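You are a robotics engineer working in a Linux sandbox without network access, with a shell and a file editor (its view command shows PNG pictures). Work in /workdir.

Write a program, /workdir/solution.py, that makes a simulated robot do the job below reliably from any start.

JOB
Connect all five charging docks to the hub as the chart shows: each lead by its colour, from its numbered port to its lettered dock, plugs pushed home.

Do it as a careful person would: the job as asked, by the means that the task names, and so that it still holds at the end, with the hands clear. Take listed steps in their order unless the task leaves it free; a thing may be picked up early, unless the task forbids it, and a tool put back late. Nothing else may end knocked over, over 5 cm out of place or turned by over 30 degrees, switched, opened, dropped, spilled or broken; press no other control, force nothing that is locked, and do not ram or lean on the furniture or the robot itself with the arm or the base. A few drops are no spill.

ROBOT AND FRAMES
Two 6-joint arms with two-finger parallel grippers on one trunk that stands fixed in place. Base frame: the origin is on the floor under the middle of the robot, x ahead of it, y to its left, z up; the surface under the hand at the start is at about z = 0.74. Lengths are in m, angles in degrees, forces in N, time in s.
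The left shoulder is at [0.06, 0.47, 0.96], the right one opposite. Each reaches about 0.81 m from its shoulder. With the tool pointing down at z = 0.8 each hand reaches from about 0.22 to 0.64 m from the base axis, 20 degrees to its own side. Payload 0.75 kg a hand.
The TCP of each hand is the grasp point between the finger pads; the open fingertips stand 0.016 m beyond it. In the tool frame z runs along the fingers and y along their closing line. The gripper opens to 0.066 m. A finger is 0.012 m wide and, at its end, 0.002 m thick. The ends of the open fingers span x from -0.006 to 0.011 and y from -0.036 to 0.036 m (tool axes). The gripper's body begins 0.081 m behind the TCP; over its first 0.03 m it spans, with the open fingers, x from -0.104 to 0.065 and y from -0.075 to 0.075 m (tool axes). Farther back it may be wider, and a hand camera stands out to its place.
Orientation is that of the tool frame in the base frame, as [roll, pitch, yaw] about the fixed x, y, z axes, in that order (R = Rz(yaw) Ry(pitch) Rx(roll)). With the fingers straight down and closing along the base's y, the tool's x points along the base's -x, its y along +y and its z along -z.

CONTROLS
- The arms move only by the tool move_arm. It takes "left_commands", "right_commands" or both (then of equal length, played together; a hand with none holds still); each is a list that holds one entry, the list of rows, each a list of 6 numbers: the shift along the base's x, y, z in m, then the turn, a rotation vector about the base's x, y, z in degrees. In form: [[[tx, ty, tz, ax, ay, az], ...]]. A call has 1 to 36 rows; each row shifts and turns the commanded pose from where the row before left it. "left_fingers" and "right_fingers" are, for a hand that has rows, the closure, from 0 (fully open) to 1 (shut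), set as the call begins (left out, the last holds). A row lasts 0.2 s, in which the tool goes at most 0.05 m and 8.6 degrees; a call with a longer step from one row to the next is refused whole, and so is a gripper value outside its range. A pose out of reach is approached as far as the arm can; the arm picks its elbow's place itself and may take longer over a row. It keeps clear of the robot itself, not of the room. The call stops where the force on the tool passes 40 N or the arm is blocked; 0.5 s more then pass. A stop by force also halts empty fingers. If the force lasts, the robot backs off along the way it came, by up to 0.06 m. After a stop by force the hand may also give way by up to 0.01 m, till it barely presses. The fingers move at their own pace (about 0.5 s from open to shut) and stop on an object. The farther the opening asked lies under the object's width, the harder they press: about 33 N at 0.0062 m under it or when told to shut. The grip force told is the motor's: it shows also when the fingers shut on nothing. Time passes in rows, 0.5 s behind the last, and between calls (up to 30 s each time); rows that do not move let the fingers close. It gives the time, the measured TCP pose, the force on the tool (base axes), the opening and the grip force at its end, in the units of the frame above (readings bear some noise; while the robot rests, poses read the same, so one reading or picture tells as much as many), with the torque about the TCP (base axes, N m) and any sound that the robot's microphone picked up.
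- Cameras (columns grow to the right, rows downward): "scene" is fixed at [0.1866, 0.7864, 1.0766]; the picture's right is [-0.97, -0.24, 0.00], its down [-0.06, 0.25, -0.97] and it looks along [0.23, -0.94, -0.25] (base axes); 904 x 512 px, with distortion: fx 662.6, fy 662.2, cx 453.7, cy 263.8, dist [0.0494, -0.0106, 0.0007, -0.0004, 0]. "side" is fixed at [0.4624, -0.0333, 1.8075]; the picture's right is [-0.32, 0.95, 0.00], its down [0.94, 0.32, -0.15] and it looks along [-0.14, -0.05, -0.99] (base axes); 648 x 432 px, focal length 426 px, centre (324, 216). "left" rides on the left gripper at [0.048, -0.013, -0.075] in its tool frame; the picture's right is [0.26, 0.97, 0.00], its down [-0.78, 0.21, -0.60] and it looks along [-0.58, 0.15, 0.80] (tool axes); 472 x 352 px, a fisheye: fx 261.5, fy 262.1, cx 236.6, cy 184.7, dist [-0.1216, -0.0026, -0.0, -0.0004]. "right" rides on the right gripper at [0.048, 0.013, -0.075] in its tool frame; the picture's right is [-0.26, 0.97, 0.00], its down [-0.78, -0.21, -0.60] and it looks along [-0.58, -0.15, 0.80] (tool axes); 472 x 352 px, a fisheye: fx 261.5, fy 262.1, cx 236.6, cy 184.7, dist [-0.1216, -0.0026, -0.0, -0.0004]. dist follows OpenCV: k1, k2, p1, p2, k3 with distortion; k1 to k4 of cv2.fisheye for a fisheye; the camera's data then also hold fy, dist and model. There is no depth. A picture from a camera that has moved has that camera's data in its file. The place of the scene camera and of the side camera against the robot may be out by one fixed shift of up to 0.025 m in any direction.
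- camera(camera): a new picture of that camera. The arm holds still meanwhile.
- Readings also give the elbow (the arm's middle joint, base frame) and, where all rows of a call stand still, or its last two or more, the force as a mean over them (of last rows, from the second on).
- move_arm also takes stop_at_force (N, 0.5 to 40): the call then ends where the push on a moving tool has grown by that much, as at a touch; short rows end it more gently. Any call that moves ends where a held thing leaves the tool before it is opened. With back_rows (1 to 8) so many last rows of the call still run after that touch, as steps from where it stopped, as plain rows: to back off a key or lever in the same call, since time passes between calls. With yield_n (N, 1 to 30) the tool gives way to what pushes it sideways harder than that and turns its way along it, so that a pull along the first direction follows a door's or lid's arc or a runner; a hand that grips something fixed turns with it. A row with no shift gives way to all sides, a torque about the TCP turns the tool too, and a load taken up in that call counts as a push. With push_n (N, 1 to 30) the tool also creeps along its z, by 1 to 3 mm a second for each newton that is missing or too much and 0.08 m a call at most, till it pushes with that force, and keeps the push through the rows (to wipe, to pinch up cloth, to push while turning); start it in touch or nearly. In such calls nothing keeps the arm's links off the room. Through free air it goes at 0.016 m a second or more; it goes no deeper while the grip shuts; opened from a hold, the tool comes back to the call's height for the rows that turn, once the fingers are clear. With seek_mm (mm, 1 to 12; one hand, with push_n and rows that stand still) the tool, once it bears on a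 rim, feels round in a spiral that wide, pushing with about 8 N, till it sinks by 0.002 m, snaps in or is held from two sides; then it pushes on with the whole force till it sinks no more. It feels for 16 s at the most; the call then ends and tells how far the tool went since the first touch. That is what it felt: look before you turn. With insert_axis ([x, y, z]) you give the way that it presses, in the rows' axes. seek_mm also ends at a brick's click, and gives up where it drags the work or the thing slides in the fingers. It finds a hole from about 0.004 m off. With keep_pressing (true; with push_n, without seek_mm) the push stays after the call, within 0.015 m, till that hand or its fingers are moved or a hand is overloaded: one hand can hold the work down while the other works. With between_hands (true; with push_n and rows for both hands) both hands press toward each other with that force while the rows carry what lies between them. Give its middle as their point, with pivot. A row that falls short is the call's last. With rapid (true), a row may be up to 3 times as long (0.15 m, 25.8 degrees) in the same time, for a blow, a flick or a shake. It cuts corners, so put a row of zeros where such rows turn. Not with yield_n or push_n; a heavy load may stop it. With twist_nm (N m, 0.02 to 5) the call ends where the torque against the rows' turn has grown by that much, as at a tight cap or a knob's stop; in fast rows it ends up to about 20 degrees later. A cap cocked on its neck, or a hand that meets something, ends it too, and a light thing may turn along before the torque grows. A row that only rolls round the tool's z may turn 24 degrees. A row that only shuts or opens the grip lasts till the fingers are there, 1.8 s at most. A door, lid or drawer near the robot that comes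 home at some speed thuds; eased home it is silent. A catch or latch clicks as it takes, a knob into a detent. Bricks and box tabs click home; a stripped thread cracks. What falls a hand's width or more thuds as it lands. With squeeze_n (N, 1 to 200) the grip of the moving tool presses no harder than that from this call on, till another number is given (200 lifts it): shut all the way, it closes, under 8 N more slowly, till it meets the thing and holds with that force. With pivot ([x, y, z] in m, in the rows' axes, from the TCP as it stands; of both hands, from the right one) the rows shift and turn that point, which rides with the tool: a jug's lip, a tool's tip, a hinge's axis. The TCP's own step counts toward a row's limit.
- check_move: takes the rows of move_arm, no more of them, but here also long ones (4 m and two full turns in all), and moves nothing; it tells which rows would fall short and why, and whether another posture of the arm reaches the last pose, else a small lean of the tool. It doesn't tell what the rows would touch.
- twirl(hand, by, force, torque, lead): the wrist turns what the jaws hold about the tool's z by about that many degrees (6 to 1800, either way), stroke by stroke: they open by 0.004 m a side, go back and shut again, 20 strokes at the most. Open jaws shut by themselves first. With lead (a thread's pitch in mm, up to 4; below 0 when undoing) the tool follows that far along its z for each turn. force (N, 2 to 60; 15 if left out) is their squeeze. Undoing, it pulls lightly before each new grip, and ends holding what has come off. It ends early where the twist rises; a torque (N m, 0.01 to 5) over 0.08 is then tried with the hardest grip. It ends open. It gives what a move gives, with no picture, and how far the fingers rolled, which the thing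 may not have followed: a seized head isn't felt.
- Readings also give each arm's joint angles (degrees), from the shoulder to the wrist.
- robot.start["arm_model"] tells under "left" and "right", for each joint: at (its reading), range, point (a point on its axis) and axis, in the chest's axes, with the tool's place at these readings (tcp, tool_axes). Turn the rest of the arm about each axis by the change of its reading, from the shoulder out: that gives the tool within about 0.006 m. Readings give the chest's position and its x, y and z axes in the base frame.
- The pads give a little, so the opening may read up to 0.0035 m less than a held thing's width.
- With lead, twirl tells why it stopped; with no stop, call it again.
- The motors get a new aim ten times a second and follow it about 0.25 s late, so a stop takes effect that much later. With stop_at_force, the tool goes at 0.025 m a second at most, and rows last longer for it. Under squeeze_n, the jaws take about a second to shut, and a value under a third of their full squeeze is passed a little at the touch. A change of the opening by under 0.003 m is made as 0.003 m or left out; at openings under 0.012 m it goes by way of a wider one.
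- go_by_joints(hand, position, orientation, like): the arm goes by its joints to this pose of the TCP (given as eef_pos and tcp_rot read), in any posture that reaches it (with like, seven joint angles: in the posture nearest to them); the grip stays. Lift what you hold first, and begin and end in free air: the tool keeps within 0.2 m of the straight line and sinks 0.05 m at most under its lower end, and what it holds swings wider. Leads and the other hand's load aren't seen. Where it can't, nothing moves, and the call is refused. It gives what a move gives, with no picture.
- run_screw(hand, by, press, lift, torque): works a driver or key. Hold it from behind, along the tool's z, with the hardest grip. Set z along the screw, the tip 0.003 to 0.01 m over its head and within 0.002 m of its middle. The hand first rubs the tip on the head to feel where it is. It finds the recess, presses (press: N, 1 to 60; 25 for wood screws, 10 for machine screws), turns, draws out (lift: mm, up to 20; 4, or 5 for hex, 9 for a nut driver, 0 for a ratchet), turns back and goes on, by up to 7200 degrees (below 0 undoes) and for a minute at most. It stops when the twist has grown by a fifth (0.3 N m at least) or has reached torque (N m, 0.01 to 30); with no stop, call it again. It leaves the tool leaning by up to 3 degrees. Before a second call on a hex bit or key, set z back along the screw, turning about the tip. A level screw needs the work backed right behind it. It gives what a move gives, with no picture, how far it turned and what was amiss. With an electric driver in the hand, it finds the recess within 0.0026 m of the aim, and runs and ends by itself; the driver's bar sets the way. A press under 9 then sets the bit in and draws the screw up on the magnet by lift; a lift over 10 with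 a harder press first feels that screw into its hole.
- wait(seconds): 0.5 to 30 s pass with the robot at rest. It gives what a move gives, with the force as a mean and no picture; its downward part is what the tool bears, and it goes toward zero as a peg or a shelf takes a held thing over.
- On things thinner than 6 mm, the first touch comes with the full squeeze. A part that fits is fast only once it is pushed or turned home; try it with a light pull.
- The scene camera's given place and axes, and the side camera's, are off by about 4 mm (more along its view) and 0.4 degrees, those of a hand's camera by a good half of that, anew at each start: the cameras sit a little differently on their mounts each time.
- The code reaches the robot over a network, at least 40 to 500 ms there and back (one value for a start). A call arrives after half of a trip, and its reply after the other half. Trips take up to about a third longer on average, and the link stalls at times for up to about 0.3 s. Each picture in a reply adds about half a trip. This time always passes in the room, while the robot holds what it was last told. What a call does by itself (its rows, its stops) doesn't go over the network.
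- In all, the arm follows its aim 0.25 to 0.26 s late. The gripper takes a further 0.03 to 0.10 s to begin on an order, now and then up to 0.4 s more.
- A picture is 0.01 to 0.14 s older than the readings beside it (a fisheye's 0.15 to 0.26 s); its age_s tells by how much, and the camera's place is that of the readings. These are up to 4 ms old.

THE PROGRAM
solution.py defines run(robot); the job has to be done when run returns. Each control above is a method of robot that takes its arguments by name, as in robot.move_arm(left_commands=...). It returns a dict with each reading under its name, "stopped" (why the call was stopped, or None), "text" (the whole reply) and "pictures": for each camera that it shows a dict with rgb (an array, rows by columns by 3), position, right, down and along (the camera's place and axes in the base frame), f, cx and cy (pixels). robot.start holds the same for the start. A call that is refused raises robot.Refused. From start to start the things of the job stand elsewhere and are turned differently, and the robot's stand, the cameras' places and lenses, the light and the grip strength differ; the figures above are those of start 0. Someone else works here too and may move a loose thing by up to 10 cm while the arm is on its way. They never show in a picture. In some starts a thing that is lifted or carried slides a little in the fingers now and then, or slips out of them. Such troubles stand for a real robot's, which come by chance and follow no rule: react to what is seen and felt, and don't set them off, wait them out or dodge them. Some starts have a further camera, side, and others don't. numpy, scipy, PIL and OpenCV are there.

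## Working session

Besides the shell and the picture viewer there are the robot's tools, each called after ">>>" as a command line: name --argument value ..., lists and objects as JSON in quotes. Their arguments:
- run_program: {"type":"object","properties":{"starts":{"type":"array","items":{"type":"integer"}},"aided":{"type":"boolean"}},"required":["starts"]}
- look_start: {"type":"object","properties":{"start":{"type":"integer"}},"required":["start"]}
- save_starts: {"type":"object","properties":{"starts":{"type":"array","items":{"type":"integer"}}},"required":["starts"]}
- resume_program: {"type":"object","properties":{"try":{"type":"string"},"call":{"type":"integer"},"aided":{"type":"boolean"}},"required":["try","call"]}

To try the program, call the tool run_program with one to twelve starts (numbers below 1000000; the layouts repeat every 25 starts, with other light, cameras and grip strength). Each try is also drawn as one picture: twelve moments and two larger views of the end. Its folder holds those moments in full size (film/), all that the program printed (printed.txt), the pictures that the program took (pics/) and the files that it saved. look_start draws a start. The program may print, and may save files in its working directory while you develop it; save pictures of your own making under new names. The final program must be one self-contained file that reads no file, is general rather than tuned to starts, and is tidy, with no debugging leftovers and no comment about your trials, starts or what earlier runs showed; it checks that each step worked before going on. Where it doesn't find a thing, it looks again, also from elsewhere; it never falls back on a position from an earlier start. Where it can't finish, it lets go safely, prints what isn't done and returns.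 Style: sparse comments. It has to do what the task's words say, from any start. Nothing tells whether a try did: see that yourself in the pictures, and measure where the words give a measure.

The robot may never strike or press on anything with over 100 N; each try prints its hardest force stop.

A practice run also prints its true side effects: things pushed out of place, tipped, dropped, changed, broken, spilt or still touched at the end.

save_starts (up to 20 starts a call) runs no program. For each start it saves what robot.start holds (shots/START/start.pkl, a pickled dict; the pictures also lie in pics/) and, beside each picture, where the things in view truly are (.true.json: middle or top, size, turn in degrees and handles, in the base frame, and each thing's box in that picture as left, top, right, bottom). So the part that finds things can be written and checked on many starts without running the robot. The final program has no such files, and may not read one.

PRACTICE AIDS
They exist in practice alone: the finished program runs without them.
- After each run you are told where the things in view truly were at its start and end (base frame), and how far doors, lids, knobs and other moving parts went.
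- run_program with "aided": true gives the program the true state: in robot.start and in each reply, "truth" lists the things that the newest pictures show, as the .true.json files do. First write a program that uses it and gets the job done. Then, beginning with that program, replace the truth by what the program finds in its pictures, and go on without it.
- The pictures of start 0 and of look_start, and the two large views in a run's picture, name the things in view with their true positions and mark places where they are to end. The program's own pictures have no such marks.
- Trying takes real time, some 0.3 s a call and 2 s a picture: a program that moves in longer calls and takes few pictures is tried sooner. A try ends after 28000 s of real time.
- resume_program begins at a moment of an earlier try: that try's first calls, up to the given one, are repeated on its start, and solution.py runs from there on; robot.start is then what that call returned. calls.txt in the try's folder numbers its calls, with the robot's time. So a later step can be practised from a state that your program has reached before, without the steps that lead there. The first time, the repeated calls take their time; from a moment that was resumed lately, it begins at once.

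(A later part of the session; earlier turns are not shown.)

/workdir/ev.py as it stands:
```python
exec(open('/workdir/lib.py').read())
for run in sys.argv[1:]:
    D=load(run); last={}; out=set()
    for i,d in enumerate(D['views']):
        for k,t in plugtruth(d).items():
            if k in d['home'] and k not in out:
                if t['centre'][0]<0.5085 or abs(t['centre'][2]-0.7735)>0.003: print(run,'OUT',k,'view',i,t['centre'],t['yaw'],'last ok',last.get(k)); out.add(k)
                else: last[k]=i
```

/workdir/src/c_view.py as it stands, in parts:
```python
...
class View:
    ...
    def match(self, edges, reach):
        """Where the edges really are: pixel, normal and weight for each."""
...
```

>>> run_program --starts '[0,2,3,10]' --aided true

```text
start 0: the program ran to its end; ended at 1204 s after 786 calls; force stops 0; side effects: none; picture: runs/014_start0/film.png
truly, at the start (base frame, m): red lead middle [0.288, 0.118, 0.742]; red flat plug middle [0.413, 0.122, 0.745], turned -109.0 degrees; red round plug middle [0.383, 0.037, 0.746], turned -109.0 degrees; blue lead middle [0.261, -0.404, 0.742]; blue flat plug middle [0.369, -0.341, 0.745], turned -81.0 degrees; blue round plug middle [0.384, -0.43, 0.746], turned -81.0 degrees; yellow lead middle [0.306, -0.061, 0.742]; yellow flat plug middle [0.43, -0.044, 0.745], turned -103.0 degrees; yellow round plug middle [0.409, -0.132, 0.746], turned -104.0 degrees; green lead middle [0.273, 0.232, 0.742]; green flat plug middle [0.386, 0.288, 0.745], turned -85.0 degrees; green round plug middle [0.394, 0.198, 0.746], turned -85.0 degrees; white lead middle [0.285, -0.197, 0.742]; white flat plug middle [0.41, -0.184, 0.745], turned -105.0 degrees; white round plug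 middle [0.387, -0.271, 0.746], turned -105.0 degrees; docked battery middle [0.572, -0.225, 0.805], turned -90.0 degrees
truly, at the end (base frame, m): red lead middle [0.406, 0.075, 0.749]; red flat plug middle [0.348, 0.029, 0.747], turned -115.0 degrees; red round plug middle [0.511, 0.2, 0.774], turned -89.0 degrees; blue lead middle [0.402, 0.01, 0.764]; blue flat plug middle [0.51, -0.091, 0.774], turned 89.0 degrees; blue round plug middle [0.511, 0.11, 0.773], turned 89.0 degrees; yellow lead middle [0.41, -0.105, 0.753]; yellow flat plug middle [0.51, 0.017, 0.774], turned -90.0 degrees; yellow round plug middle [0.511, -0.225, 0.774], turned -90.0 degrees; green lead middle [0.382, -0.006, 0.751]; green flat plug middle [0.51, -0.055, 0.774], turned -90.0 degrees; green round plug middle [0.314, 0.116, 0.746], turned 38.0 degrees; white lead middle [0.418, -0.266, 0.757]; white flat plug middle [0.51, -0.127, 0.774], turned -90.0 degrees; white round plug middle [0.51, -0.405, 0.775], turned -90.0 degrees; docked battery middle [0.572, -0.405, 0.805], turned -90.0 degrees
83 call 742 t 1132 right fit 0.61]
the grip on the red lead's flat plug is not right (17.7 mm)
plan 17.0 gr br(305,78,60) br rf over ry gb gr gy by wy
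the green lead's round plug D right 34 from [312. 117. 746.] 117 via None
      [view 184 call 744 t 1140 right fit 0.57]
  locate round score 0.88 det 5.4 share 0.93 clutter 0 [310.1 118.4 745.7] 119.9 moved [-1.9  1.4 -0.3]
the green lead's round plug has to be taken another way
plan 55.5 br(305,58,60) br rf gr over ry gb gr gy by wy
the blue lead's round plug B right 22 from [308. -31. 746.] 91 via (array([305.,  58.]), 60)
      [view 185 call 746 t 1144 right fit 0.76]
  locate round score 0.83 det 5.5 share 0.96 clutter 11 [307.9 -28.2 745.9] 87.7 moved [-0.1  2.8 -0.1]
      [view 186 call 748 t 1146 right fit 0.77]
  locate round score 0.79 det 7.9 share 0.95 clutter 33 [308.5 -27.7 745.5] 87.7 moved [ 0.5  1.3 -0.5]
  down [1.5 3.2 0. ] [-1.4 -3.   1.7]
      [view 187 call 753 t 1152 right fit 0.78]
  inspect share 0.86 [-1.   0.2 -0.4 -0.   0.7 -0.9] w 10.6
      [view 188 call 755 t 1155 right fit 0.71]
      [view 189 call 759 t 1160 right fit 0.70]
plan 51.5 br rf gr over ry gb gr gy by wy br
the blue lead's round plug B left 22 from [303.  61. 746.] 83 via None
      [view 190 call 762 t 1171 left fit 0.66]
  locate round score 0.86 det 5.8 share 0.93 clutter 7 [301.3  60.3 746.1] 79.8 moved [-1.7 -0.7  0.1]
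      [view 191 call 764 t 1173 left fit 0.67]
  locate round score 0.86 det 8.2 share 0.90 clutter 0 [301.4  61.1 745.7] 80.3 moved [ 0.4  1.1 -0.3]
  down [ 0.2  0.8 -0.1] [-3.6  6.9  4.7]
      [view 192 call 769 t 1179 left fit 0.62]
  inspect share 0.92 [ 0.2 -0.1 -0.2  0.   0.6  0.6] w 10.6
      [view 193 call 771 t 1183 left fit 0.69]
  inspect share 0.88 [ 0.2 -0.1 -0.2 -0.1  0.5  0.6] w 10.6
      [view 194 call 773 t 1185 left fit 0.59]
  inspect share 0.90 [ 0.1 -0.1 -0.2 -0.1  0.5  0.6] w 10.6
   aim [0. 0. 0.] tip [-5.4 -0.3 -0.6]
   touch [-2.5 -0.1 -1. ]
    push 4 [ 0.  -0.  -0.9] [-4.9 -1.8  3.3]  
    push 12 [ 1.5  0.4 -0.7] [-13.6   2.1  -1.9]  
    push 16 [ 2.9  0.8 -0.7] [-18.    1.2  -1.1]  
    push 19 [ 6.8  1.  -0.5] [-16.7  -3.2  -4.2] SNAP 
   home [ 6.8  0.4 -0.7] [-2.6  0.8  4.2]
      [view 195 call 784 t 1198 left fit 0.53]
  gap blue round share 0.92 colour 1.00 [ 0.3  0.5 -0. ]
plan 55.0 rf gr over ry gb gr gy by wy br
not done: the red lead's flat plug is not home
not done: the green lead's round plug is not home
calls 786 time 1204.3 cpu 185.698870072

start 2: the program ran to its end; ended at 2356 s after 2036 calls; force stops 0; side effects: none; picture: runs/014_start2/film.png
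truly, at the start (base frame, m): red lead middle [0.305, 0.114, 0.742]; red flat plug middle [0.43, 0.119, 0.745], turned -109.0 degrees; red round plug middle [0.401, 0.034, 0.746], turned -109.0 degrees; blue lead middle [0.342, -0.426, 0.742]; blue flat plug middle [0.431, -0.338, 0.745], turned -67.0 degrees; blue round plug middle [0.467, -0.421, 0.746], turned -67.0 degrees; yellow lead middle [0.334, -0.073, 0.742]; yellow flat plug middle [0.444, -0.013, 0.745], turned -83.0 degrees; yellow round plug middle [0.455, -0.103, 0.746], turned -83.0 degrees; green lead middle [0.275, 0.259, 0.742]; green flat plug middle [0.397, 0.287, 0.745], turned -98.0 degrees; green round plug middle [0.384, 0.198, 0.746], turned -98.0 degrees; white lead middle [0.332, -0.268, 0.742]; white flat plug middle [0.442, -0.207, 0.745], turned -82.0 degrees; white round plug middle [0.455, -0.296, 0.746], turned -82.0 degrees; docked battery middle [0.572, -0.175, 0.805], turned -90.0 degrees
truly, at the end (base frame, m): red lead middle [0.39, 0.234, 0.748]; red flat plug middle [0.427, 0.129, 0.745], turned -159.0 degrees; red round plug middle [0.511, 0.25, 0.773], turned -90.0 degrees; blue lead middle [0.27, -0.123, 0.744]; blue flat plug middle [0.404, -0.248, 0.745], turned 57.0 degrees; blue round plug middle [0.306, 0.046, 0.746], turned 138.0 degrees; yellow lead middle [0.41, -0.055, 0.754]; yellow flat plug middle [0.51, 0.067, 0.774], turned -89.0 degrees; yellow round plug middle [0.511, -0.175, 0.774], turned -90.0 degrees; green lead middle [0.413, -0.136, 0.758]; green flat plug middle [0.51, -0.005, 0.774], turned -89.0 degrees; green round plug middle [0.511, -0.265, 0.775], turned -89.0 degrees; white lead middle [0.417, -0.216, 0.757]; white flat plug middle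 [0.51, -0.077, 0.774], turned -90.0 degrees; white round plug middle [0.51, -0.355, 0.775], turned -91.0 degrees; docked battery middle [0.572, -0.355, 0.805], turned -90.0 degrees
 -0.9] [-2.8  6.2  5.3]
      [view 604 call 1983 t 2295 left fit 0.84]
  inspect share 0.92 [ 0.5  0.1  0.1 -0.1 -0.1  0.2] w 10.5
      [view 605 call 1985 t 2296 left fit 0.77]
      [view 606 call 1989 t 2301 left fit 0.64]
plan 6.6 br(316,45,45) bf rf br over gw gy bw by bg wy
the blue lead's round plug B left 22 from [313.  43. 746.] 51 via (array([316.,  45.]), 45)
      [view 607 call 1991 t 2304 left fit 0.78]
  locate round score 0.84 det 5.7 share 0.93 clutter 16 [313.6  43.3 745.5] 49.2 moved [ 0.6  0.3 -0.5]
      [view 608 call 1993 t 2306 left fit 0.55]
  locate round score 0.81 det 8.2 share 0.91 clutter 11 [314.8  44.  745. ] 49.4 moved [ 1.8  1.  -1. ]
  down [ 0.  -0.4 -1.4] [-0.9  1.1  4.4]
      [view 609 call 1998 t 2311 left fit 0.86]
  inspect share 0.93 [ 0.3  0.   0.1 -0.  -0.1  0.1] w 10.5
      [view 610 call 2000 t 2312 left fit 0.82]
      [view 611 call 2004 t 2317 left fit 0.66]
plan 6.9 br(316,45,45) bf rf br over gw gy bw by bg wy
the blue lead's round plug B left 22 from [313.  44. 746.] 51 via (array([316.,  45.]), 45)
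      [view 612 call 2006 t 2320 left fit 0.77]
  locate round score 0.83 det 5.7 share 0.94 clutter 13 [313.6  44.3 745.7] 50.2 moved [ 0.6  0.3 -0.3]
      [view 613 call 2008 t 2321 left fit 0.57]
  locate round score 0.81 det 8.0 share 0.89 clutter 11 [314.7  45.4 745.1] 50.2 moved [ 0.7  1.4 -0.9]
  down [-0.4 -0.2 -1.3] [-1.5  4.9  1.7]
      [view 614 call 2013 t 2327 left fit 0.86]
  inspect share 0.91 [ 0.1  0.  -0.1 -0.1  0.5 -0.3] w 10.5
      [view 615 call 2015 t 2328 left fit 0.84]
      [view 616 call 2019 t 2333 left fit 0.59]
plan 7.1 br(316,45,45) bf rf br over gw gy bw by bg wy
the blue lead's round plug B left 22 from [316.  41. 746.] 51 via (array([316.,  45.]), 45)
      [view 617 call 2021 t 2336 left fit 0.79]
  locate round score 0.83 det 5.7 share 0.96 clutter 15 [316.4  41.1 745.7] 50.4 moved [ 0.4  0.1 -0.3]
      [view 618 call 2023 t 2337 left fit 0.56]
  locate round score 0.81 det 8.2 share 0.89 clutter 5 [317.3  41.8 744.9] 50.5 moved [ 1.3  0.8 -1.1]
  down [-0.1  0.9 -1.7] [-1.8  1.6  4.4]
      [view 619 call 2028 t 2343 left fit 0.86]
  inspect share 0.87 [ 0.1 -0.  -0.2  0.   0.8 -0. ] w 10.5
      [view 620 call 2030 t 2344 left fit 0.83]
      [view 621 call 2034 t 2350 left fit 0.57]
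not done: the red lead's flat plug is not home
not done: the blue lead's flat plug is not home
not done: the blue lead's round plug is not home
calls 2036 time 2356.0 cpu 343.656115708

start 3: the program ran to its end; ended at 1210 s after 636 calls; force stops 1, the hardest at 41 N; side effects: none; picture: runs/014_start3/film.png
truly, at the start (base frame, m): red lead middle [0.259, 0.095, 0.743]; red flat plug middle [0.384, 0.104, 0.745], turned -106.0 degrees; red round plug middle [0.357, 0.019, 0.746], turned -108.0 degrees; blue lead middle [0.346, -0.32, 0.744]; blue flat plug middle [0.472, -0.34, 0.745], turned -120.0 degrees; blue round plug middle [0.424, -0.414, 0.746], turned -122.0 degrees; yellow lead middle [0.357, 0.081, 0.742]; yellow flat plug middle [0.475, 0.104, 0.745], turned -104.0 degrees; yellow round plug middle [0.468, 0.014, 0.746], turned -100.0 degrees; green lead middle [0.36, 0.344, 0.742]; green flat plug middle [0.482, 0.375, 0.745], turned -97.0 degrees; green round plug middle [0.471, 0.286, 0.746], turned -97.0 degrees; white lead middle [0.34, -0.256, 0.742]; white flat plug middle [0.437, -0.175, 0.745], turned -72.0 degrees; white round plug middle [0.465, -0.261, 0.746], turned -73.0 degrees; docked battery middle [0.572, -0.175, 0.805], turned -90.0 degrees
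truly, at the end (base frame, m): red lead middle [0.43, 0.119, 0.761]; red flat plug middle [0.51, 0.031, 0.774], turned -90.0 degrees; red round plug middle [0.511, 0.249, 0.774], turned -88.0 degrees; blue lead middle [0.377, 0.125, 0.751]; blue flat plug middle [0.366, -0.008, 0.745], turned -172.0 degrees; blue round plug middle [0.511, 0.159, 0.774], turned -89.0 degrees; yellow lead middle [0.42, -0.025, 0.759]; yellow flat plug middle [0.51, 0.067, 0.774], turned -90.0 degrees; yellow round plug middle [0.51, -0.174, 0.774], turned -93.0 degrees; green lead middle [0.413, -0.134, 0.756]; green flat plug middle [0.51, -0.005, 0.773], turned -90.0 degrees; green round plug middle [0.511, -0.265, 0.774], turned -90.0 degrees; white lead middle [0.418, -0.216, 0.755]; white flat plug middle [0.51, -0.077, 0.774], turned -90.0 degrees; white round plug middle [0.511, -0.355, 0.774], turned -90.0 degrees; docked battery middle [0.572, -0.355, 0.805], turned -90.0 degrees
 1.00 [0.8 0.  0. ]
plan 6.6 bf over ry gw gy bw by yw br bg
the blue lead's flat plug 4 right 22 from [259. -99. 745.] -85 via None
      [view 170 call 599 t 1131 right fit 0.46]
the blue lead's flat plug is not where it was
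plan 57.1 bf over ry gw gy bw by yw br bg
      [view 171 call 601 t 1137 right fit 0.58]
plan 17.6 bf(320,-49,-60) bf over ry gw gy bw by yw br bg
the blue lead's flat plug 4 left 22 from [304. -11. 745.] -120 via (array([320., -49.]), -60)
      [view 172 call 604 t 1150 left fit 0.45]
  locate flat score 0.85 det 5.8 share 0.94 clutter 70 [302.1 -12.2 745. ] -121.6 moved [-1.9 -1.2  0. ]
      [view 173 call 606 t 1153 left fit 0.40]
  locate flat score 0.81 det 8.3 share 0.88 clutter 80 [302.6 -12.  745.7] -121.7 moved [0.6 0.  0.7]
  down [ 1.1 -0.9  1.2] [-7.9 11.8  9.4]
      [view 174 call 611 t 1160 left fit 0.38]
  inspect share 0.93 [ 0.3  0.  -0.3 -0.   1.1  0.1] w 15.7
      [view 175 call 613 t 1164 left fit 0.45]
      [view 176 call 617 t 1170 left fit 0.49]
plan 16.3 bf(320,1,-30) bf over ry gw gy bw by yw br bg
the blue lead's flat plug 4 left 22 from [324. -38. 745.] -109 via (array([320.,   1.]), -30)
      [view 177 call 619 t 1175 left fit 0.53]
  locate flat score 0.87 det 5.8 share 0.92 clutter 0 [323.  -38.5 744.4] -111.3 moved [-1.  -0.5 -0.6]
      [view 178 call 621 t 1177 left fit 0.43]
  locate flat score 0.84 det 8.6 share 0.90 clutter 8 [323.7 -36.8 744. ] -111.1 moved [ 0.7  1.2 -1. ]
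  down [-0.3  1.9 -0.4] [-3.1  7.1  8.9]
      [view 179 call 626 t 1184 left fit 0.38]
  inspect share 0.90 [ 0.4  0.2  0.2 -0.1 -0.5 -0.8] w 15.9
      [view 180 call 628 t 1189 left fit 0.45]
      [view 181 call 632 t 1196 left fit 0.52]
plan 19.0 bf(320,-29,-60) bf over ry gw gy bw by yw br bg
the blue lead's flat plug 4 left 22 from [368. -20. 745.] -93 via (array([320., -29.]), -60)
      [view 182 call 634 t 1202 left fit 0.72]
the blue lead's flat plug is not where it was
plan 60.4 bf over ry gw gy bw by yw br bg
plan 61.0 bf over ry gw gy bw by yw br bg
plan 61.6 bf over ry gw gy bw by yw br bg
plan 62.2 bf over ry gw gy bw by yw br bg
plan 62.8 bf over ry gw gy bw by yw br bg
plan 63.4 bf over ry gw gy bw by yw br bg
plan 64.0 bf over ry gw gy bw by yw br bg
plan 64.6 bf over ry gw gy bw by yw br bg
plan 65.2 bf over ry gw gy bw by yw br bg
plan 65.8 bf over ry gw gy bw by yw br bg
plan 66.4 bf over ry gw gy bw by yw br bg
not done: the blue lead's flat plug is not home
calls 636 time 1210.1 cpu 136.324406369

start 10: the program ran to its end; ended at 2170 s after 1613 calls; force stops 4, the hardest at 43 N; side effects: none; picture: runs/014_start10/film.png
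truly, at the start (base frame, m): red lead middle [0.271, 0.125, 0.743]; red flat plug middle [0.388, 0.166, 0.745], turned -92.0 degrees; red round plug middle [0.387, 0.075, 0.746], turned -93.0 degrees; blue lead middle [0.365, -0.344, 0.742]; blue flat plug middle [0.478, -0.289, 0.745], turned -85.0 degrees; blue round plug middle [0.486, -0.379, 0.746], turned -85.0 degrees; yellow lead middle [0.341, 0.047, 0.742]; yellow flat plug middle [0.453, 0.081, 0.745], turned -104.0 degrees; yellow round plug middle [0.46, -0.01, 0.746], turned -93.0 degrees; green lead middle [0.295, 0.255, 0.742]; green flat plug middle [0.368, 0.357, 0.745], turned -56.0 degrees; green round plug middle [0.418, 0.282, 0.746], turned -56.0 degrees; white lead middle [0.264, -0.168, 0.742]; white flat plug middle [0.368, -0.098, 0.745], turned -77.0 degrees; white round plug middle [0.388, -0.186, 0.746], turned -77.0 degrees; docked battery middle [0.572, -0.125, 0.805], turned -90.0 degrees
truly, at the end (base frame, m): red lead middle [0.381, 0.139, 0.749]; red flat plug middle [0.51, 0.081, 0.774], turned -90.0 degrees; red round plug middle [0.388, 0.039, 0.746], turned -149.0 degrees; blue lead middle [0.344, 0.034, 0.749]; blue flat plug middle [0.51, 0.009, 0.774], turned -91.0 degrees; blue round plug middle [0.309, -0.091, 0.746], turned -154.0 degrees; yellow lead middle [0.41, -0.001, 0.753]; yellow flat plug middle [0.51, 0.117, 0.774], turned -90.0 degrees; yellow round plug middle [0.511, -0.125, 0.774], turned -90.0 degrees; green lead middle [0.194, 0.276, 0.742]; green flat plug middle [0.312, 0.314, 0.745], turned -94.0 degrees; green round plug middle [0.309, 0.23, 0.746], turned -90.0 degrees; white lead middle [0.418, -0.166, 0.756]; white flat plug middle [0.51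, -0.027, 0.773], turned -90.0 degrees; white round plug middle [0.511, -0.305, 0.775], turned -90.0 degrees; docked battery middle [0.572, -0.305, 0.805], turned -90.0 degrees
3]
      [view 475 call 1566 t 2116 right fit 0.63]
plan 21.7 br(313,-91,-60) rr br gr(313,29,-15) gf gr over ry by wy bw
the blue lead's round plug B right 22 from [311. -82. 746.] -64 via (array([313., -91.]), -60)
      [view 476 call 1568 t 2119 right fit 0.45]
  locate round score 0.85 det 5.9 share 0.86 clutter 0 [312.3 -82.3 745.2] -63.6 moved [ 1.3 -0.3 -0.8]
      [view 477 call 1570 t 2121 right fit 0.13]
  locate round score 0.85 det 8.3 share 0.82 clutter 0 [312.6 -83.  744.7] -63.5 moved [ 0.6 -2.  -1.3]
  down [-0.5 -0.3 -1.4] [-2.1 -2.7  3.8]
      [view 478 call 1575 t 2126 right fit 0.40]
  inspect share 0.72 [-0.   0.  -0.3 -0.   1.3 -0.2] w 10.4
      [view 479 call 1577 t 2127 right fit 0.39]
      [view 480 call 1581 t 2132 right fit 0.61]
plan 22.2 br(313,-91,-45) rr br gr(313,29,-15) gf gr over ry by wy bw
the blue lead's round plug B right 22 from [311. -90. 746.] -65 via (array([313., -91.]), -45)
      [view 481 call 1583 t 2134 right fit 0.42]
  locate round score 0.87 det 5.8 share 0.91 clutter 0 [311.2 -90.7 745.7] -65.1 moved [ 0.2 -0.7 -0.3]
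      [view 482 call 1585 t 2136 right fit 0.20]
  locate round score 0.85 det 8.3 share 0.85 clutter 0 [311.2 -91.7 744.6] -64.7 moved [ 0.2 -1.7 -1.4]
  down [-0.8  1.3 -1.3] [-2.2 -6.   3.5]
      [view 483 call 1590 t 2141 right fit 0.46]
  inspect share 0.68 [-0.2  0.1 -0.3 -0.   0.8 -0.4] w 10.4
      [view 484 call 1592 t 2143 right fit 0.53]
      [view 485 call 1596 t 2147 right fit 0.48]
plan 22.7 br(313,-91,-60) rr br gr(313,29,-15) gf gr over ry by wy bw
the blue lead's round plug B right 22 from [312. -95. 746.] -64 via (array([313., -91.]), -60)
      [view 486 call 1598 t 2152 right fit 0.44]
  locate round score 0.86 det 5.9 share 0.84 clutter 0 [312.2 -94.5 745.3] -62.9 moved [ 0.2  0.5 -0.7]
      [view 487 call 1600 t 2153 right fit 0.32]
  locate round score 0.85 det 8.5 share 0.87 clutter 0 [312.7 -94.9 744.8] -63.5 moved [ 0.7 -0.9 -1.2]
  down [-0.3  1.7 -0.8] [-2.9 -5.2  4.5]
      [view 488 call 1605 t 2158 right fit 0.46]
  inspect share 0.66 [-0.8  0.1 -0.3 -0.   0.6  0.1] w 10.6
      [view 489 call 1607 t 2160 right fit 0.42]
      [view 490 call 1611 t 2164 right fit 0.64]
plan 22.9 rr br gr(313,29,-15) gf gr over ry by wy bw
not done: the red lead's round plug is not home
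not done: the green lead's flat plug is not home
not done: the green lead's round plug is not home
not done: the blue lead's round plug is not home
calls 1613 time 2170.1 cpu 331.636003405
```

```bash
cd /workdir; for s in 0 3; do echo == $s; grep -E "^(the|plan|crossing|not done)|!!" runs/014_start$s/printed.txt | cut -c1-190 | head -90; done
```

```text
== 0
plan 23.8 wf(305,-172,30) yr rf(305,-12,-30) wf gr(305,158,-15) rr yf bf rf br(305,58,60) wr br gf(305,-152,-45) gr(305,-62,0) gf gr over
the white lead's flat plug 5 right 28 from [ 407. -180.  745.] -13 via (array([ 305., -172.]), 30)
plan 22.4 yr rf(305,-12,-30) wf gr(305,158,-30) rr yf bf rf br(305,48,60) wr br gf(305,-152,-45) gr(305,-62,0) gf gr over
the yellow lead's round plug C right 22 from [ 406. -129.  746.] -12 via None
plan 21.3 rf(305,-12,-30) wf gr(305,158,-30) rr yf bf rf br(305,48,60) wr br gf(305,-152,-45) gr(305,-62,0) gf gr over wy
the red lead's flat plug 2 left 22 from [408. 125. 745.] -20 via (array([305., -12.]), -30)
plan 24.8 rf(305,98,45) gr(370,368,0) rr yf wf rf br(410,-382,30) bf br(305,88,60) wr br gr(305,-62,-60) gf(305,48,0) gf gr over wy
the red lead's flat plug 2 left 22 from [308. -13. 745.] -60 via (array([305.,  98.]), 45)
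plan 22.7 br(410,-382,45) yf rf gr(370,358,15) wf rr bf br(305,48,60) br wr gf(305,58,15) gr(305,-62,-15) gf gr over wy
the blue lead's round plug B right 8 from [ 381. -427.  746.] 11 via (array([ 410., -382.]), 45)
plan 20.4 gr(305,338,45) yf wf bf rf rr br(305,88,60) br gf(305,58,0) gr(305,-62,0) wr gf gr over wy
the green lead's round plug D left 22 from [391. 200. 746.] 8 via (array([305., 338.]), 45)
plan 17.6 yf wf bf rf rr br(305,88,60) br gf(305,58,0) gr(305,-62,0) wr gf gr over wy
the yellow lead's flat plug 1 left 22 from [426. -42. 745.] -12 via None
the yellow lead's flat plug has to be taken another way
plan 20.1 rr yf(410,48,30) wf bf yf br(410,68,30) br rf gf(305,8,-30) gr(305,68,15) wr gf gr over wy
the red lead's round plug A left 22 from [353.  41. 746.] 23 via None
plan 17.7 yf(410,68,45) wf bf yf br(410,68,30) br rf gf(305,8,-30) wr gr(305,88,15) gf gr over wy
the yellow lead's flat plug 1 right 22 from [427. -46. 745.] 23 via (array([410.,  68.]), 45)
plan 18.9 wf bf yf br(410,58,30) br rf gf(305,28,-15) gr(305,88,15) wr gf gr over wy
the white lead's flat plug 5 right 22 from [ 307. -167.  745.] 28 via None
plan 17.9 bf yf br(410,58,30) br rf gf(305,28,-15) gr(305,88,15) wr gf gr over wy
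the blue lead's flat plug 4 right 34 from [ 367. -338.  745.] 7 via None
the blue lead's flat plug has to be taken another way
plan 19.8 yf rf bf br(305,68,60) br gf(305,28,-15) gr(305,88,15) gf wr gr over wy
the yellow lead's flat plug 1 left 22 from [413.  69. 745.] 67 via None
the yellow lead's flat plug does not go into its socket
plan 25.6 rf(305,98,-60) bf yf(410,48,30) yf rf(305,-22,-45) rf br(305,68,60) br gf(305,28,-15) wr gr(305,88,15) gf gr over wy
the red lead's flat plug 2 left 15 from [313. 183. 745.] 88 via (array([305.,  98.]), -60)
plan 24.3 bf yf(410,68,45) yf rf(305,-32,-45) rf br(305,58,60) wr br gf(305,28,-15) gr(305,88,15) gf gr over wy
the blue lead's flat plug 4 right 34 from [ 368. -338.  745.] 8 via None
the blue lead's flat plug has to be taken another way
plan 24.8 bf yf(410,68,45) yf rf(305,-32,-45) rf br(305,58,60) wr br gf(305,28,-15) gr(305,88,15) gf gr over wy
the blue lead's flat plug 4 right 34 from [ 368. -339.  745.] 8 via None
the blue lead's flat plug has to be taken another way
plan 25.2 bf yf(410,68,45) yf rf(305,-22,-45) rf br(305,48,60) br wr gf(305,28,-15) gr(305,88,15) gf gr over wy
the blue lead's flat plug 4 right 34 from [ 368. -339.  745.] 8 via None
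the blue lead's flat plug has to be taken another way
plan 25.6 yf(410,68,45) yf rf(305,-22,-45) rf bf br(305,68,60) wr br gf(305,28,-15) gr(305,88,15) gf gr over wy
the yellow lead's flat plug 1 right 22 from [414.  64. 745.] 71 via (array([410.,  68.]), 45)
the yellow lead's flat plug is not where it was
plan 24.5 yf rf(305,-22,-45) rf bf br(305,68,60) wr br gf(305,28,-15) gr(305,88,15) gf gr over wy
the yellow lead's flat plug 1 left 22 from [373.  83. 745.] 80 via None
plan 18.8 rf(305,-22,-45) rf bf br(305,68,60) wr br gf(305,28,-15) gr(305,88,15) gf gr over wy
the red lead's flat plug 2 left 22 from [301. 117. 746.] -24 via (array([305., -22.]), -45)
plan 16.9 rf bf br(305,88,60) br wr gf(305,28,-15) gr(305,88,15) gf gr over ry wy
the red lead's flat plug 2 right 28 from [311.  17. 745.] 12 via None
the grip on the red lead's flat plug is not right (17.7 mm)
plan 18.6 rf wr(410,-272,-30) bf br(305,68,60) wr br gf(305,18,-15) gr(305,88,15) gf gr over ry wy
the red lead's flat plug 2 right 28 from [314.  19. 745.] 12 via None
the grip on the red lead's flat plug is not right (17.7 mm)
plan 20.0 wr(410,-272,-30) bf rf br(305,88,60) br wr gf(305,18,-15) gr(305,88,15) gf gr over ry wy
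the white lead's round plug E right 22 from [ 386. -272.  745.] -39 via (array([ 410., -272.]), -30)
plan 19.2 bf rf br(305,68,60) br gf(305,28,-15) gr(305,88,15) gf wr gr over ry wy
the blue lead's flat plug 4 right 34 from [ 368. -339.  745.] 7 via None
the blue lead's flat plug has to be taken another way
plan 20.2 wr(410,-292,-45) bf rf br(305,78,60) br gf(305,28,-15) gr(305,88,15) wr gf gr over ry wy
the white lead's round plug E right 22 from [ 409. -272.  746.] -29 via (array([ 410., -292.]), -45)
plan 19.6 bf rf br(305,78,60) br gf(305,28,-15) gr(305,88,15) wr gf gr over ry wy
the blue lead's flat plug 4 right 34 from [ 368. -339.  745.] 7 via None
the blue lead's flat plug has to be taken another way
plan 21.1 rf gf(305,58,0) gr(305,118,45) br(305,-12,30) gf bf wr gr br over ry wy
the red lead's flat plug 2 right 28 from [313.  19. 745.] 15 via None
the grip on the red lead's flat plug is not right (17.7 mm)
plan 22.9 wr(370,-262,-60) bf rf br(305,88,60) br gf(305,-2,-30) wr gr(305,58,15) gf gr over ry wy
the white lead's round plug E right 22 from [ 410. -291.  746.] -45 via (array([ 370., -262.]), -60)
plan 21.9 bf rf br(305,78,60) wr br gf(305,28,-15) gr(305,88,15) gf gr over ry wy
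the blue lead's flat plug 4 right 34 from [ 368. -338.  745.] 8 via None
the blue lead's flat plug has to be taken another way
plan 23.0 rf gf(305,48,0) gr(305,108,30) br(305,-12,30) gf bf wr gr br over ry wy
the red lead's flat plug 2 right 28 from [313.  21. 745.] 15 via None
the grip on the red lead's flat plug is not right (17.7 mm)
plan 23.9 gf(305,88,30) br(305,-32,0) bf wr gr(305,-132,-30) gf gr rf br over ry wy
the green lead's flat plug 3 left 22 from [384. 290. 745.] 7 via (array([305.,  88.]), 30)
plan 20.7 br(305,-32,0) bf wr gr(305,-152,-45) gf gr rf br over ry wy gr
the blue lead's round plug B right 22 from [ 407. -382.  746.] 41 via (array([305., -32.]), 0)
plan 16.3 bf wr gr(305,-152,-45) gf gr rf br over ry bw by gr wy
the blue lead's flat plug 4 right 8 from [ 368. -339.  745.] 12 via None
the blue lead's flat plug is not where it was
plan 16.7 bf wr gr(305,-152,-45) gf gr rf br over ry bw by gr wy
the blue lead's flat plug 4 right 22 from [ 363. -303.  745.] -41 via None
plan 19.8 gf wr(410,-262,-30) bf wr gr rf br over ry bw by gr wy
the green lead's flat plug 3 right 22 from [307.  89. 745.] 16 via None
plan 17.1 wr(410,-262,-45) bf wr gr(305,-162,-60) gr rf br over ry gb bw gy wy by gr
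the white lead's round plug E right 22 from [ 370. -261.  746.] -57 via (array([ 410., -262.]), -45)
plan 15.3 bf wr gr(305,-162,-60) gr rf br over ry gb bw gy wy by gr
the blue lead's flat plug 4 right 22 from [ 363. -303.  745.] -37 via None
plan 9.7 wr gr(305,-162,-60) gr rf br over ry gb gy wy by gr
the white lead's round plug E right 22 from [ 409. -262.  746.] -44 via None
plan 9.3 gr(305,-162,-60) gr rf br over ry gb gr gy by wy
== 3
crossing yellow red -29
plan 23.4 yr(425,-19,-15) rf yf wf yr rr bf(425,-299,0) br(320,11,60) bf wr br gr(320,191,-60) gf(320,-89,-30) gr(320,-9,0) gf gr over ry
the yellow lead's round plug C left 22 from [477.  23. 746.] -9 via (array([425., -19.]), -15)
plan 22.2 wf yr bf(425,-299,0) rf yf rr br(320,11,60) bf br wr gr(320,191,-60) gf(320,-89,-30) gr(320,-9,0) gf gr over ry
the white lead's flat plug 5 right 22 from [ 449. -167.  745.] 19 via None
plan 21.2 yf rf rr yr gr(320,211,-45) br(320,11,60) bf br wr gf(320,-99,-45) gr(320,1,15) gf gr over ry
the yellow lead's flat plug 1 left 22 from [485. 112. 745.] -12 via None
plan 20.1 rf yr gr(320,211,-45) rr br(320,11,60) bf br wr gf(320,-99,-45) gr(320,1,15) gf gr over ry
the red lead's flat plug 2 left 22 from [395. 112. 745.] -16 via None
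plan 20.3 gr(320,201,-60) yr rf rr br(320,1,45) bf wr br gf(320,-99,-30) gr(320,1,0) gf gr over ry
the green lead's round plug D left 15 from [478. 292. 746.] -5 via (array([320., 201.]), -60)
plan 18.6 yr rf rr br(320,11,60) bf br wr gf(320,-99,-30) gr(320,-9,0) gf gr over ry
the yellow lead's round plug C right 22 from [425. -18. 746.] -17 via None
plan 17.5 rf rr br(320,11,60) bf br wr gf(320,-99,-30) gr(320,-9,0) gf gr over ry yw
the red lead's flat plug 2 left 22 from [402. 104. 745.] -12 via None
the red lead's flat plug is not where it was
plan 21.6 bf(320,-299,45) gf(320,271,0) wr br(320,-29,0) bf rr(425,311,30) rr rf br gr(320,1,-30) gf(320,91,15) gf gr over ry yw
the blue lead's flat plug 4 right 8 from [ 480. -333.  745.] -32 via (array([ 320., -299.]), 45)
plan 20.6 gf(320,291,15) rr(385,321,45) wr rr bf(320,-189,45) br(320,-29,0) bf rf br gr(320,1,-30) gf(320,111,30) gf gr over ry yw
the green lead's flat plug 3 left 22 from [488. 382. 745.] -5 via (array([320., 291.]), 15)
plan 17.8 wr bf(320,-199,30) rr(385,331,45) br(320,-29,-15) rr bf rf br gr(320,1,-30) gf gr over ry yw
the white lead's round plug E right 22 from [ 476. -253.  746.] -28 via None
plan 16.7 bf(320,-199,30) rr(385,331,45) br(320,-29,-15) rr bf rf br gr(320,1,-30) gf gr over ry bw yw
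the blue lead's flat plug 4 right 8 from [ 320. -300.  745.] 43 via (array([ 320., -199.]), 30)
plan 16.9 rr(385,331,30) br(320,-29,0) bf(320,-119,0) rr bf rf br gr(320,1,-60) gf gr over ry bw yw
the red lead's round plug A left 22 from [365.  26. 746.] -20 via (array([385., 331.]), 30)
the red lead's round plug is not where it was
plan 51.1 br(320,-269,0) bf(320,-379,0) rf gr(320,-29,-45) gf gr bf br(320,-129,-60) rr br over ry bw yw
the blue lead's round plug B right 15 from [ 425. -404.  746.] 11 via (array([ 320., -269.]), 0)
plan 53.0 bf(320,-389,0) rf gr(320,-19,-30) gf gr bf br(320,-129,-60) rr br over ry bw yw
the blue lead's flat plug 4 right 8 from [ 318. -200.  745.] 15 via (array([ 320., -389.]), 0)
plan 49.6 rf gr(320,-19,-30) gf gr bf br(320,-129,-60) rr br over ry bw yw
the red lead's flat plug 2 left 22 from [412.  30. 745.] 24 via None
the grip on the red lead's flat plug is not right (2.3 mm)
plan 17.1 rf rr(320,141,60) gr(320,1,-15) gf gr bf br(320,-129,-60) rr br over ry bw yw
the red lead's flat plug 2 left 22 from [419.   6. 745.] 9 via None
plan 12.0 rr(385,141,60) rr gr(320,1,-15) gf gr bf br(320,-119,-60) br over ry bw yw
the red lead's round plug A right 34 from [410. -27. 746.] 28 via (array([385., 141.]), 60)
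plan 9.9 bf br(320,-129,-60) rr br gr(320,1,-30) gf gr over ry bw yw
the blue lead's flat plug 4 right 22 from [ 319. -388.  745.] -24 via None
the grip on the blue lead's flat plug is not right (21.2 mm)
plan 11.3 rr gr(320,1,-30) gf gr br(320,-49,0) bf br over ry bw yw
the red lead's round plug A left 22 from [387. 142. 746.] 87 via None
plan 9.8 gr(320,1,-30) gf gr br(320,-49,0) bf br over ry gr bw yw
the green lead's round plug D left 22 from [317. 201. 746.] -5 via (array([320.,   1.]), -30)
plan 8.7 gf gr br(320,-49,0) bf br over ry gy bw gr yw
the green lead's flat plug 3 left 40 from [320. 293. 745.] 4 via None
plan 7.6 gr br(320,-49,0) bf br over ry gy bw yw
the green lead's round plug D right 22 from [322.   0. 746.] -32 via None
the green lead's round plug is not where it was
plan 8.0 gr br(320,-49,0) bf br over ry gy bw yw
the green lead's round plug D right 22 from [322. -29. 746.] -61 via None
plan 6.7 br(320,-49,0) bf br over ry gw gy bw yw
the blue lead's round plug B right 8 from [ 315. -273.  746.] 45 via (array([320., -49.]), 0)
plan 6.4 bf br over ry gw gy bw by bg yw
the blue lead's flat plug 4 right 22 from [ 321. -389.  745.] -24 via None
the blue lead's flat plug is not where it was
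plan 5.2 br(320,111,30) bf br over ry gw gy bw by bg yw
the blue lead's round plug B left 22 from [320. -50. 746.] 11 via (array([320., 111.]), 30)
plan 6.7 br(320,111,30) bf br over ry gw gy bw by bg yw br
the blue lead's round plug B left 22 from [318. 110. 746.] 51 via (array([320., 111.]), 30)
plan 6.7 bf br over ry gw gy bw by yw br bg
the blue lead's flat plug 4 right 22 from [ 262. -202.  745.] -57 via None
the blue lead's flat plug is not where it was
plan 6.0 bf br over ry gw gy bw by yw br bg
the blue lead's flat plug 4 right 22 from [ 258. -141.  745.] -84 via None
the fingers have come down on something beside the blue lead's flat plug
plan 7.5 br(320,171,30) bf br over ry gw gy bw by yw br bg
the blue lead's round plug B left 22 from [321. 112. 746.] 47 via (array([320., 171.]), 30)
plan 7.7 bf br over ry gw gy bw by yw br bg
the blue lead's flat plug 4 right 22 from [ 257. -140.  745.] -84 via None
the blue lead's flat plug is not where it was
plan 7.7 br bf over ry gw gy bw by yw br bg
the blue lead's round plug B left 22 from [321. 169. 746.] 55 via None
plan 6.6 bf over ry gw gy bw by yw br bg
the blue lead's flat plug 4 right 22 from [259. -99. 745.] -85 via None
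the blue lead's flat plug is not where it was
plan 57.1 bf over ry gw gy bw by yw br bg
plan 17.6 bf(320,-49,-60) bf over ry gw gy bw by yw br bg
the blue lead's flat plug 4 left 22 from [304. -11. 745.] -120 via (array([320., -49.]), -60)
plan 16.3 bf(320,1,-30) bf over ry gw gy bw by yw br bg
the blue lead's flat plug 4 left 22 from [324. -38. 745.] -109 via (array([320.,   1.]), -30)
plan 19.0 bf(320,-29,-60) bf over ry gw gy bw by yw br bg
the blue lead's flat plug 4 left 22 from [368. -20. 745.] -93 via (array([320., -29.]), -60)
the blue lead's flat plug is not where it was
plan 60.4 bf over ry gw gy bw by yw br bg
plan 61.0 bf over ry gw gy bw by yw br bg
plan 61.6 bf over ry gw gy bw by yw br bg
plan 62.2 bf over ry gw gy bw by yw br bg
plan 62.8 bf over ry gw gy bw by yw br bg
```

View /workdir/runs/014_start0/film.png

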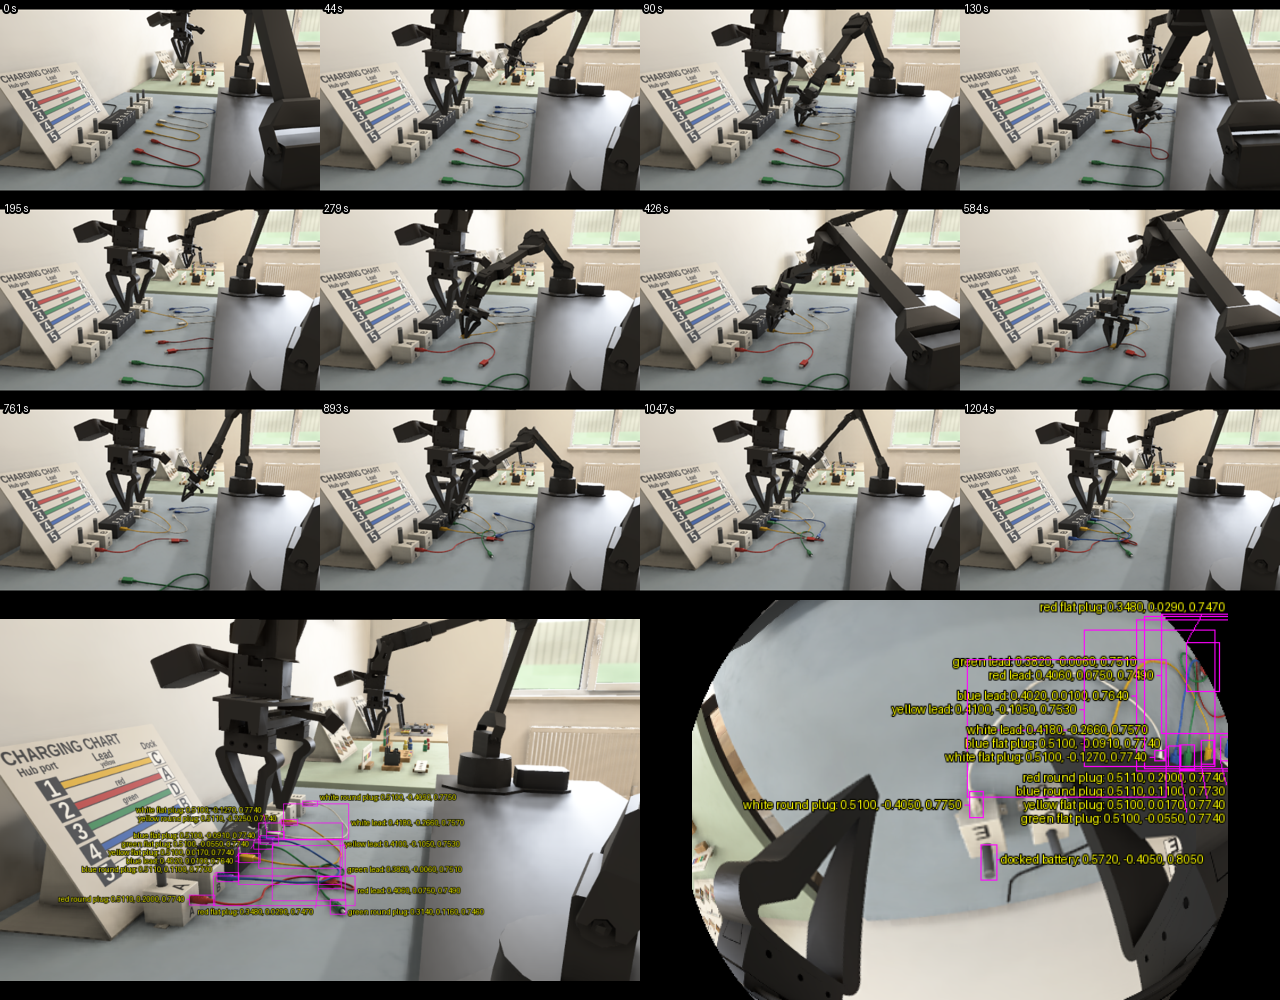

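```bash
cd /workdir; cat > ins.py <<'EOF'
import re,sys,glob
for run in sys.argv[1:]:
  for f in sorted(glob.glob(f'runs/{run}*/printed.txt')):
    cur=''; line=None; print(f)
    for l in open(f):
        m=re.match(r"the (\w+) lead's (\w+) plug (\w) (\w+) (\d+) from",l)
        if m: cur=m[1][:1]+m[2][:1]+m[3]+m[4][:1]+m[5]
        n=[float(x) for x in re.findall(r'-?\d+\.?\d*',l)]
        if l.startswith('   aim'):
            line=f'{cur} aim {n[1]:+.1f} {n[2]:+.1f} at {n[4]:+.1f} {n[5]:+.1f} |'; P=[]
        elif l.startswith('   touch'): pass
        elif l.startswith('    push'): P.append(n+['SNAP' in l])
        elif line:
            p=P[0]
            print(line,f'{p[2]:+.1f} {p[3]:+.1f} |',' '.join(f'{q[1]:.1f}'+'*'*q[-1] for q in P)); line=None
        if l.startswith('  gap'): print('      ',l.strip())
EOF
python3 ins.py 014_start0 014_start3; python3 ev.py 014_start0 014_start2 014_start3 014_start10
```

```text
runs/014_start0/printed.txt
yrCr22 aim +0.0 +0.0 at +0.1 -0.1 | -0.2 -1.0 | -0.1 0.4 0.9 2.4 7.3*
       gap yellow round share 0.88 colour 1.00 [ 0.6 -0.2 -0. ]
rrAl22 aim +0.0 +0.0 at -0.3 -0.6 | +0.1 -0.3 | -0.3 0.8 1.8 2.4 6.4*
       gap red round share 0.94 colour 1.00 [0.8 0.5 0.1]
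wf5r22 aim +0.0 +0.0 at -0.2 -0.3 | +2.4 -1.6 | -1.7 -1.7
wf5r22 aim +0.0 +0.0 at +1.4 +0.7 | +1.8 -1.0 | -1.5 -1.4
wf5r22 aim +0.0 +0.0 at +0.8 -0.5 | +0.7 +0.5 | -1.3 1.0 2.0 2.9 6.9*
       gap white flat share 0.82 colour 1.00 [ 0.2 -0.5  0.6]
yf1l22 aim +0.0 +0.0 at +1.7 -2.9 | -0.4 -6.3 | -2.7 -2.6
yf1l22 aim +0.0 +0.0 at +0.6 +0.5 | -1.5 -6.8 | -2.6 -2.7
yf1l22 aim +0.0 +0.0 at -0.5 -1.1 | -1.7 -1.5 | -2.5 0.1 1.7 2.0 2.0 2.3 2.5 2.6 2.6
yf1l22 aim +0.8 +0.0 at +2.0 +0.6 | -0.5 -0.1 | -1.9 1.3 1.4 2.1 2.3 2.4 2.5 2.6 2.7
yf1l22 aim +0.8 +0.0 at +0.2 -0.5 | -2.7 -2.1 | -2.2 -2.2
yf1l22 aim +0.8 +0.2 at +0.8 +0.0 | -0.6 -0.2 | -2.0 1.6 2.1 2.4 2.4 2.8 2.9 2.9 2.9
yf1l22 aim +1.5 -0.5 at +0.8 -0.5 | -1.4 -2.6 | -3.1 -0.8 0.5 0.7 0.9 1.0 1.1 1.2 1.3
yf1l22 aim +1.0 +0.0 at +0.2 +1.1 | -0.2 -0.1 | -1.7 0.4 2.4 2.5 2.6 2.8 2.8 2.8 4.4
yf1l22 aim +0.8 -0.5 at +0.5 -1.3 | -2.2 -2.0 | -2.2 -2.3
yf1l22 aim +0.0 +0.0 at +1.2 -0.8 | -1.0 +0.0 | -1.5 1.5 2.7 3.1 3.1 6.9*
       gap yellow flat share 0.72 colour 1.00 [-0.   0.1  0.6]
gf3r22 aim +0.0 +0.0 at +0.5 -0.4 | +3.2 -1.9 | -1.8 -1.9
gf3r22 aim +0.0 +0.0 at +0.7 -0.2 | +2.9 -0.4 | -1.9 -1.8
gf3r22 aim +0.0 +0.0 at +0.5 -0.1 | +2.2 -1.4 | -1.8 -1.7
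gf3r22 aim +0.0 +0.0 at +0.6 -0.1 | +0.8 -1.2 | -1.0 -1.0
gf3r22 aim -0.2 +0.2 at -0.1 -0.0 | +1.3 +0.3 | -1.7 1.5 2.5 2.6 2.8 2.9 3.1 5.3 6.8*
       gap green flat share 0.79 colour 1.00 [ 0.3 -0.5  0.4]
bf4r22 aim +0.0 +0.0 at -1.3 +0.4 | +0.3 +0.2 | 0.0 1.3 2.4 3.1 6.8*
       gap blue flat share 0.77 colour 1.00 [ 0.1 -1.   0.5]
wrEr22 aim +0.0 +0.0 at +0.1 -0.9 | +1.0 -2.1 | -3.8 -3.3 -3.0
wrEr22 aim +0.0 +0.5 at -0.4 +0.3 | +0.1 -0.3 | -1.5 -1.4
wrEr22 aim +0.2 +0.8 at -0.4 -0.2 | +0.1 -0.5 | -0.7 -0.4
wrEr22 aim +0.0 +1.0 at -0.6 -0.2 | +0.0 -0.6 | -1.4 -1.2
wrEr22 aim +0.2 +1.2 at -0.4 +1.3 | -0.2 +0.4 | -0.9 -0.8
wrEr22 aim +0.0 +1.5 at -0.4 +1.8 | -0.1 +0.6 | -1.0 -0.6 -0.1 1.2 5.1*
       gap white round share 0.56 colour 1.00 [ 0.6 -0.4  0. ]
brBl22 aim +0.0 +0.0 at -0.3 -0.6 | -0.0 -0.9 | 0.0 1.5 2.9 6.8*
       gap blue round share 0.92 colour 1.00 [ 0.3  0.5 -0. ]
runs/014_start3/printed.txt
wf5r22 aim +0.0 +0.0 at -1.3 -0.3 | +1.5 +0.7 | -1.0 2.1 2.4 3.4 3.5 3.7 3.8 5.6 7.5*
       gap white flat share 0.79 colour 1.00 [ 0.1 -0.5  0.6]
yf1l22 aim +0.0 +0.0 at -0.1 +0.4 | -2.1 -0.0 | -1.8 -1.1 2.7 3.2 3.5 7.4*
       gap yellow flat share 0.71 colour 1.00 [0.3 0.1 0.6]
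yrCr22 aim +0.0 +0.0 at -1.4 +0.1 | +0.5 +0.0 | -1.0 -0.4 0.7 2.8 6.5*
       gap yellow round share 0.85 colour 1.00 [0.9 0.2 0.1]
wrEr22 aim +0.0 +0.0 at -0.4 -0.3 | +0.5 -3.3 | -1.2 -0.6 -0.1 0.4 1.3 1.6 8.0*
       gap white round share 0.47 colour 0.93 [ 0.5 -0.3  0. ]
rf2l22 aim +0.0 +0.0 at +0.4 -0.4 | -0.7 -0.1 | -0.3 1.5 2.1 3.2 6.7*
       gap red flat share 0.70 colour 1.00 [-0.1  0.1  0.7]
rrAl22 aim +0.0 +0.0 at +0.4 -1.3 | -1.3 -1.3 | -1.8 -1.5
rrAl22 aim +0.0 +0.2 at -0.4 +0.8 | -0.4 -0.2 | -1.1 -0.4 0.1 2.0 4.9 7.3*
       gap red round share 0.93 colour 1.00 [ 1.1 -0.  -0. ]
gf3l40 aim +0.0 +0.0 at -0.4 -0.3 | -2.6 +0.0 | -2.9 -2.5 -2.4
gf3l40 aim +0.0 +0.0 at -0.5 +0.3 | -1.5 -6.3 | -3.4 -3.0 -2.6
gf3l40 aim +0.0 +0.0 at +1.7 -1.5 | -2.6 -0.5 | -3.3 -2.9 1.0 1.9 5.6*
       gap green flat share 0.81 colour 1.00 [-1.4 -0.2  0.8]
grDr22 aim +0.0 +0.0 at +0.4 -0.0 | +0.4 -0.9 | -1.3 -0.5 1.2 2.2 6.7*
       gap green round share 0.89 colour 1.00 [ 1.   0.1 -0. ]
brBl22 aim +0.0 +0.0 at -1.4 -0.4 | -2.3 -0.9 | -2.5 1.5 2.3 6.7*
       gap blue round share 0.89 colour 1.00 [0.8 0.  0. ]
```

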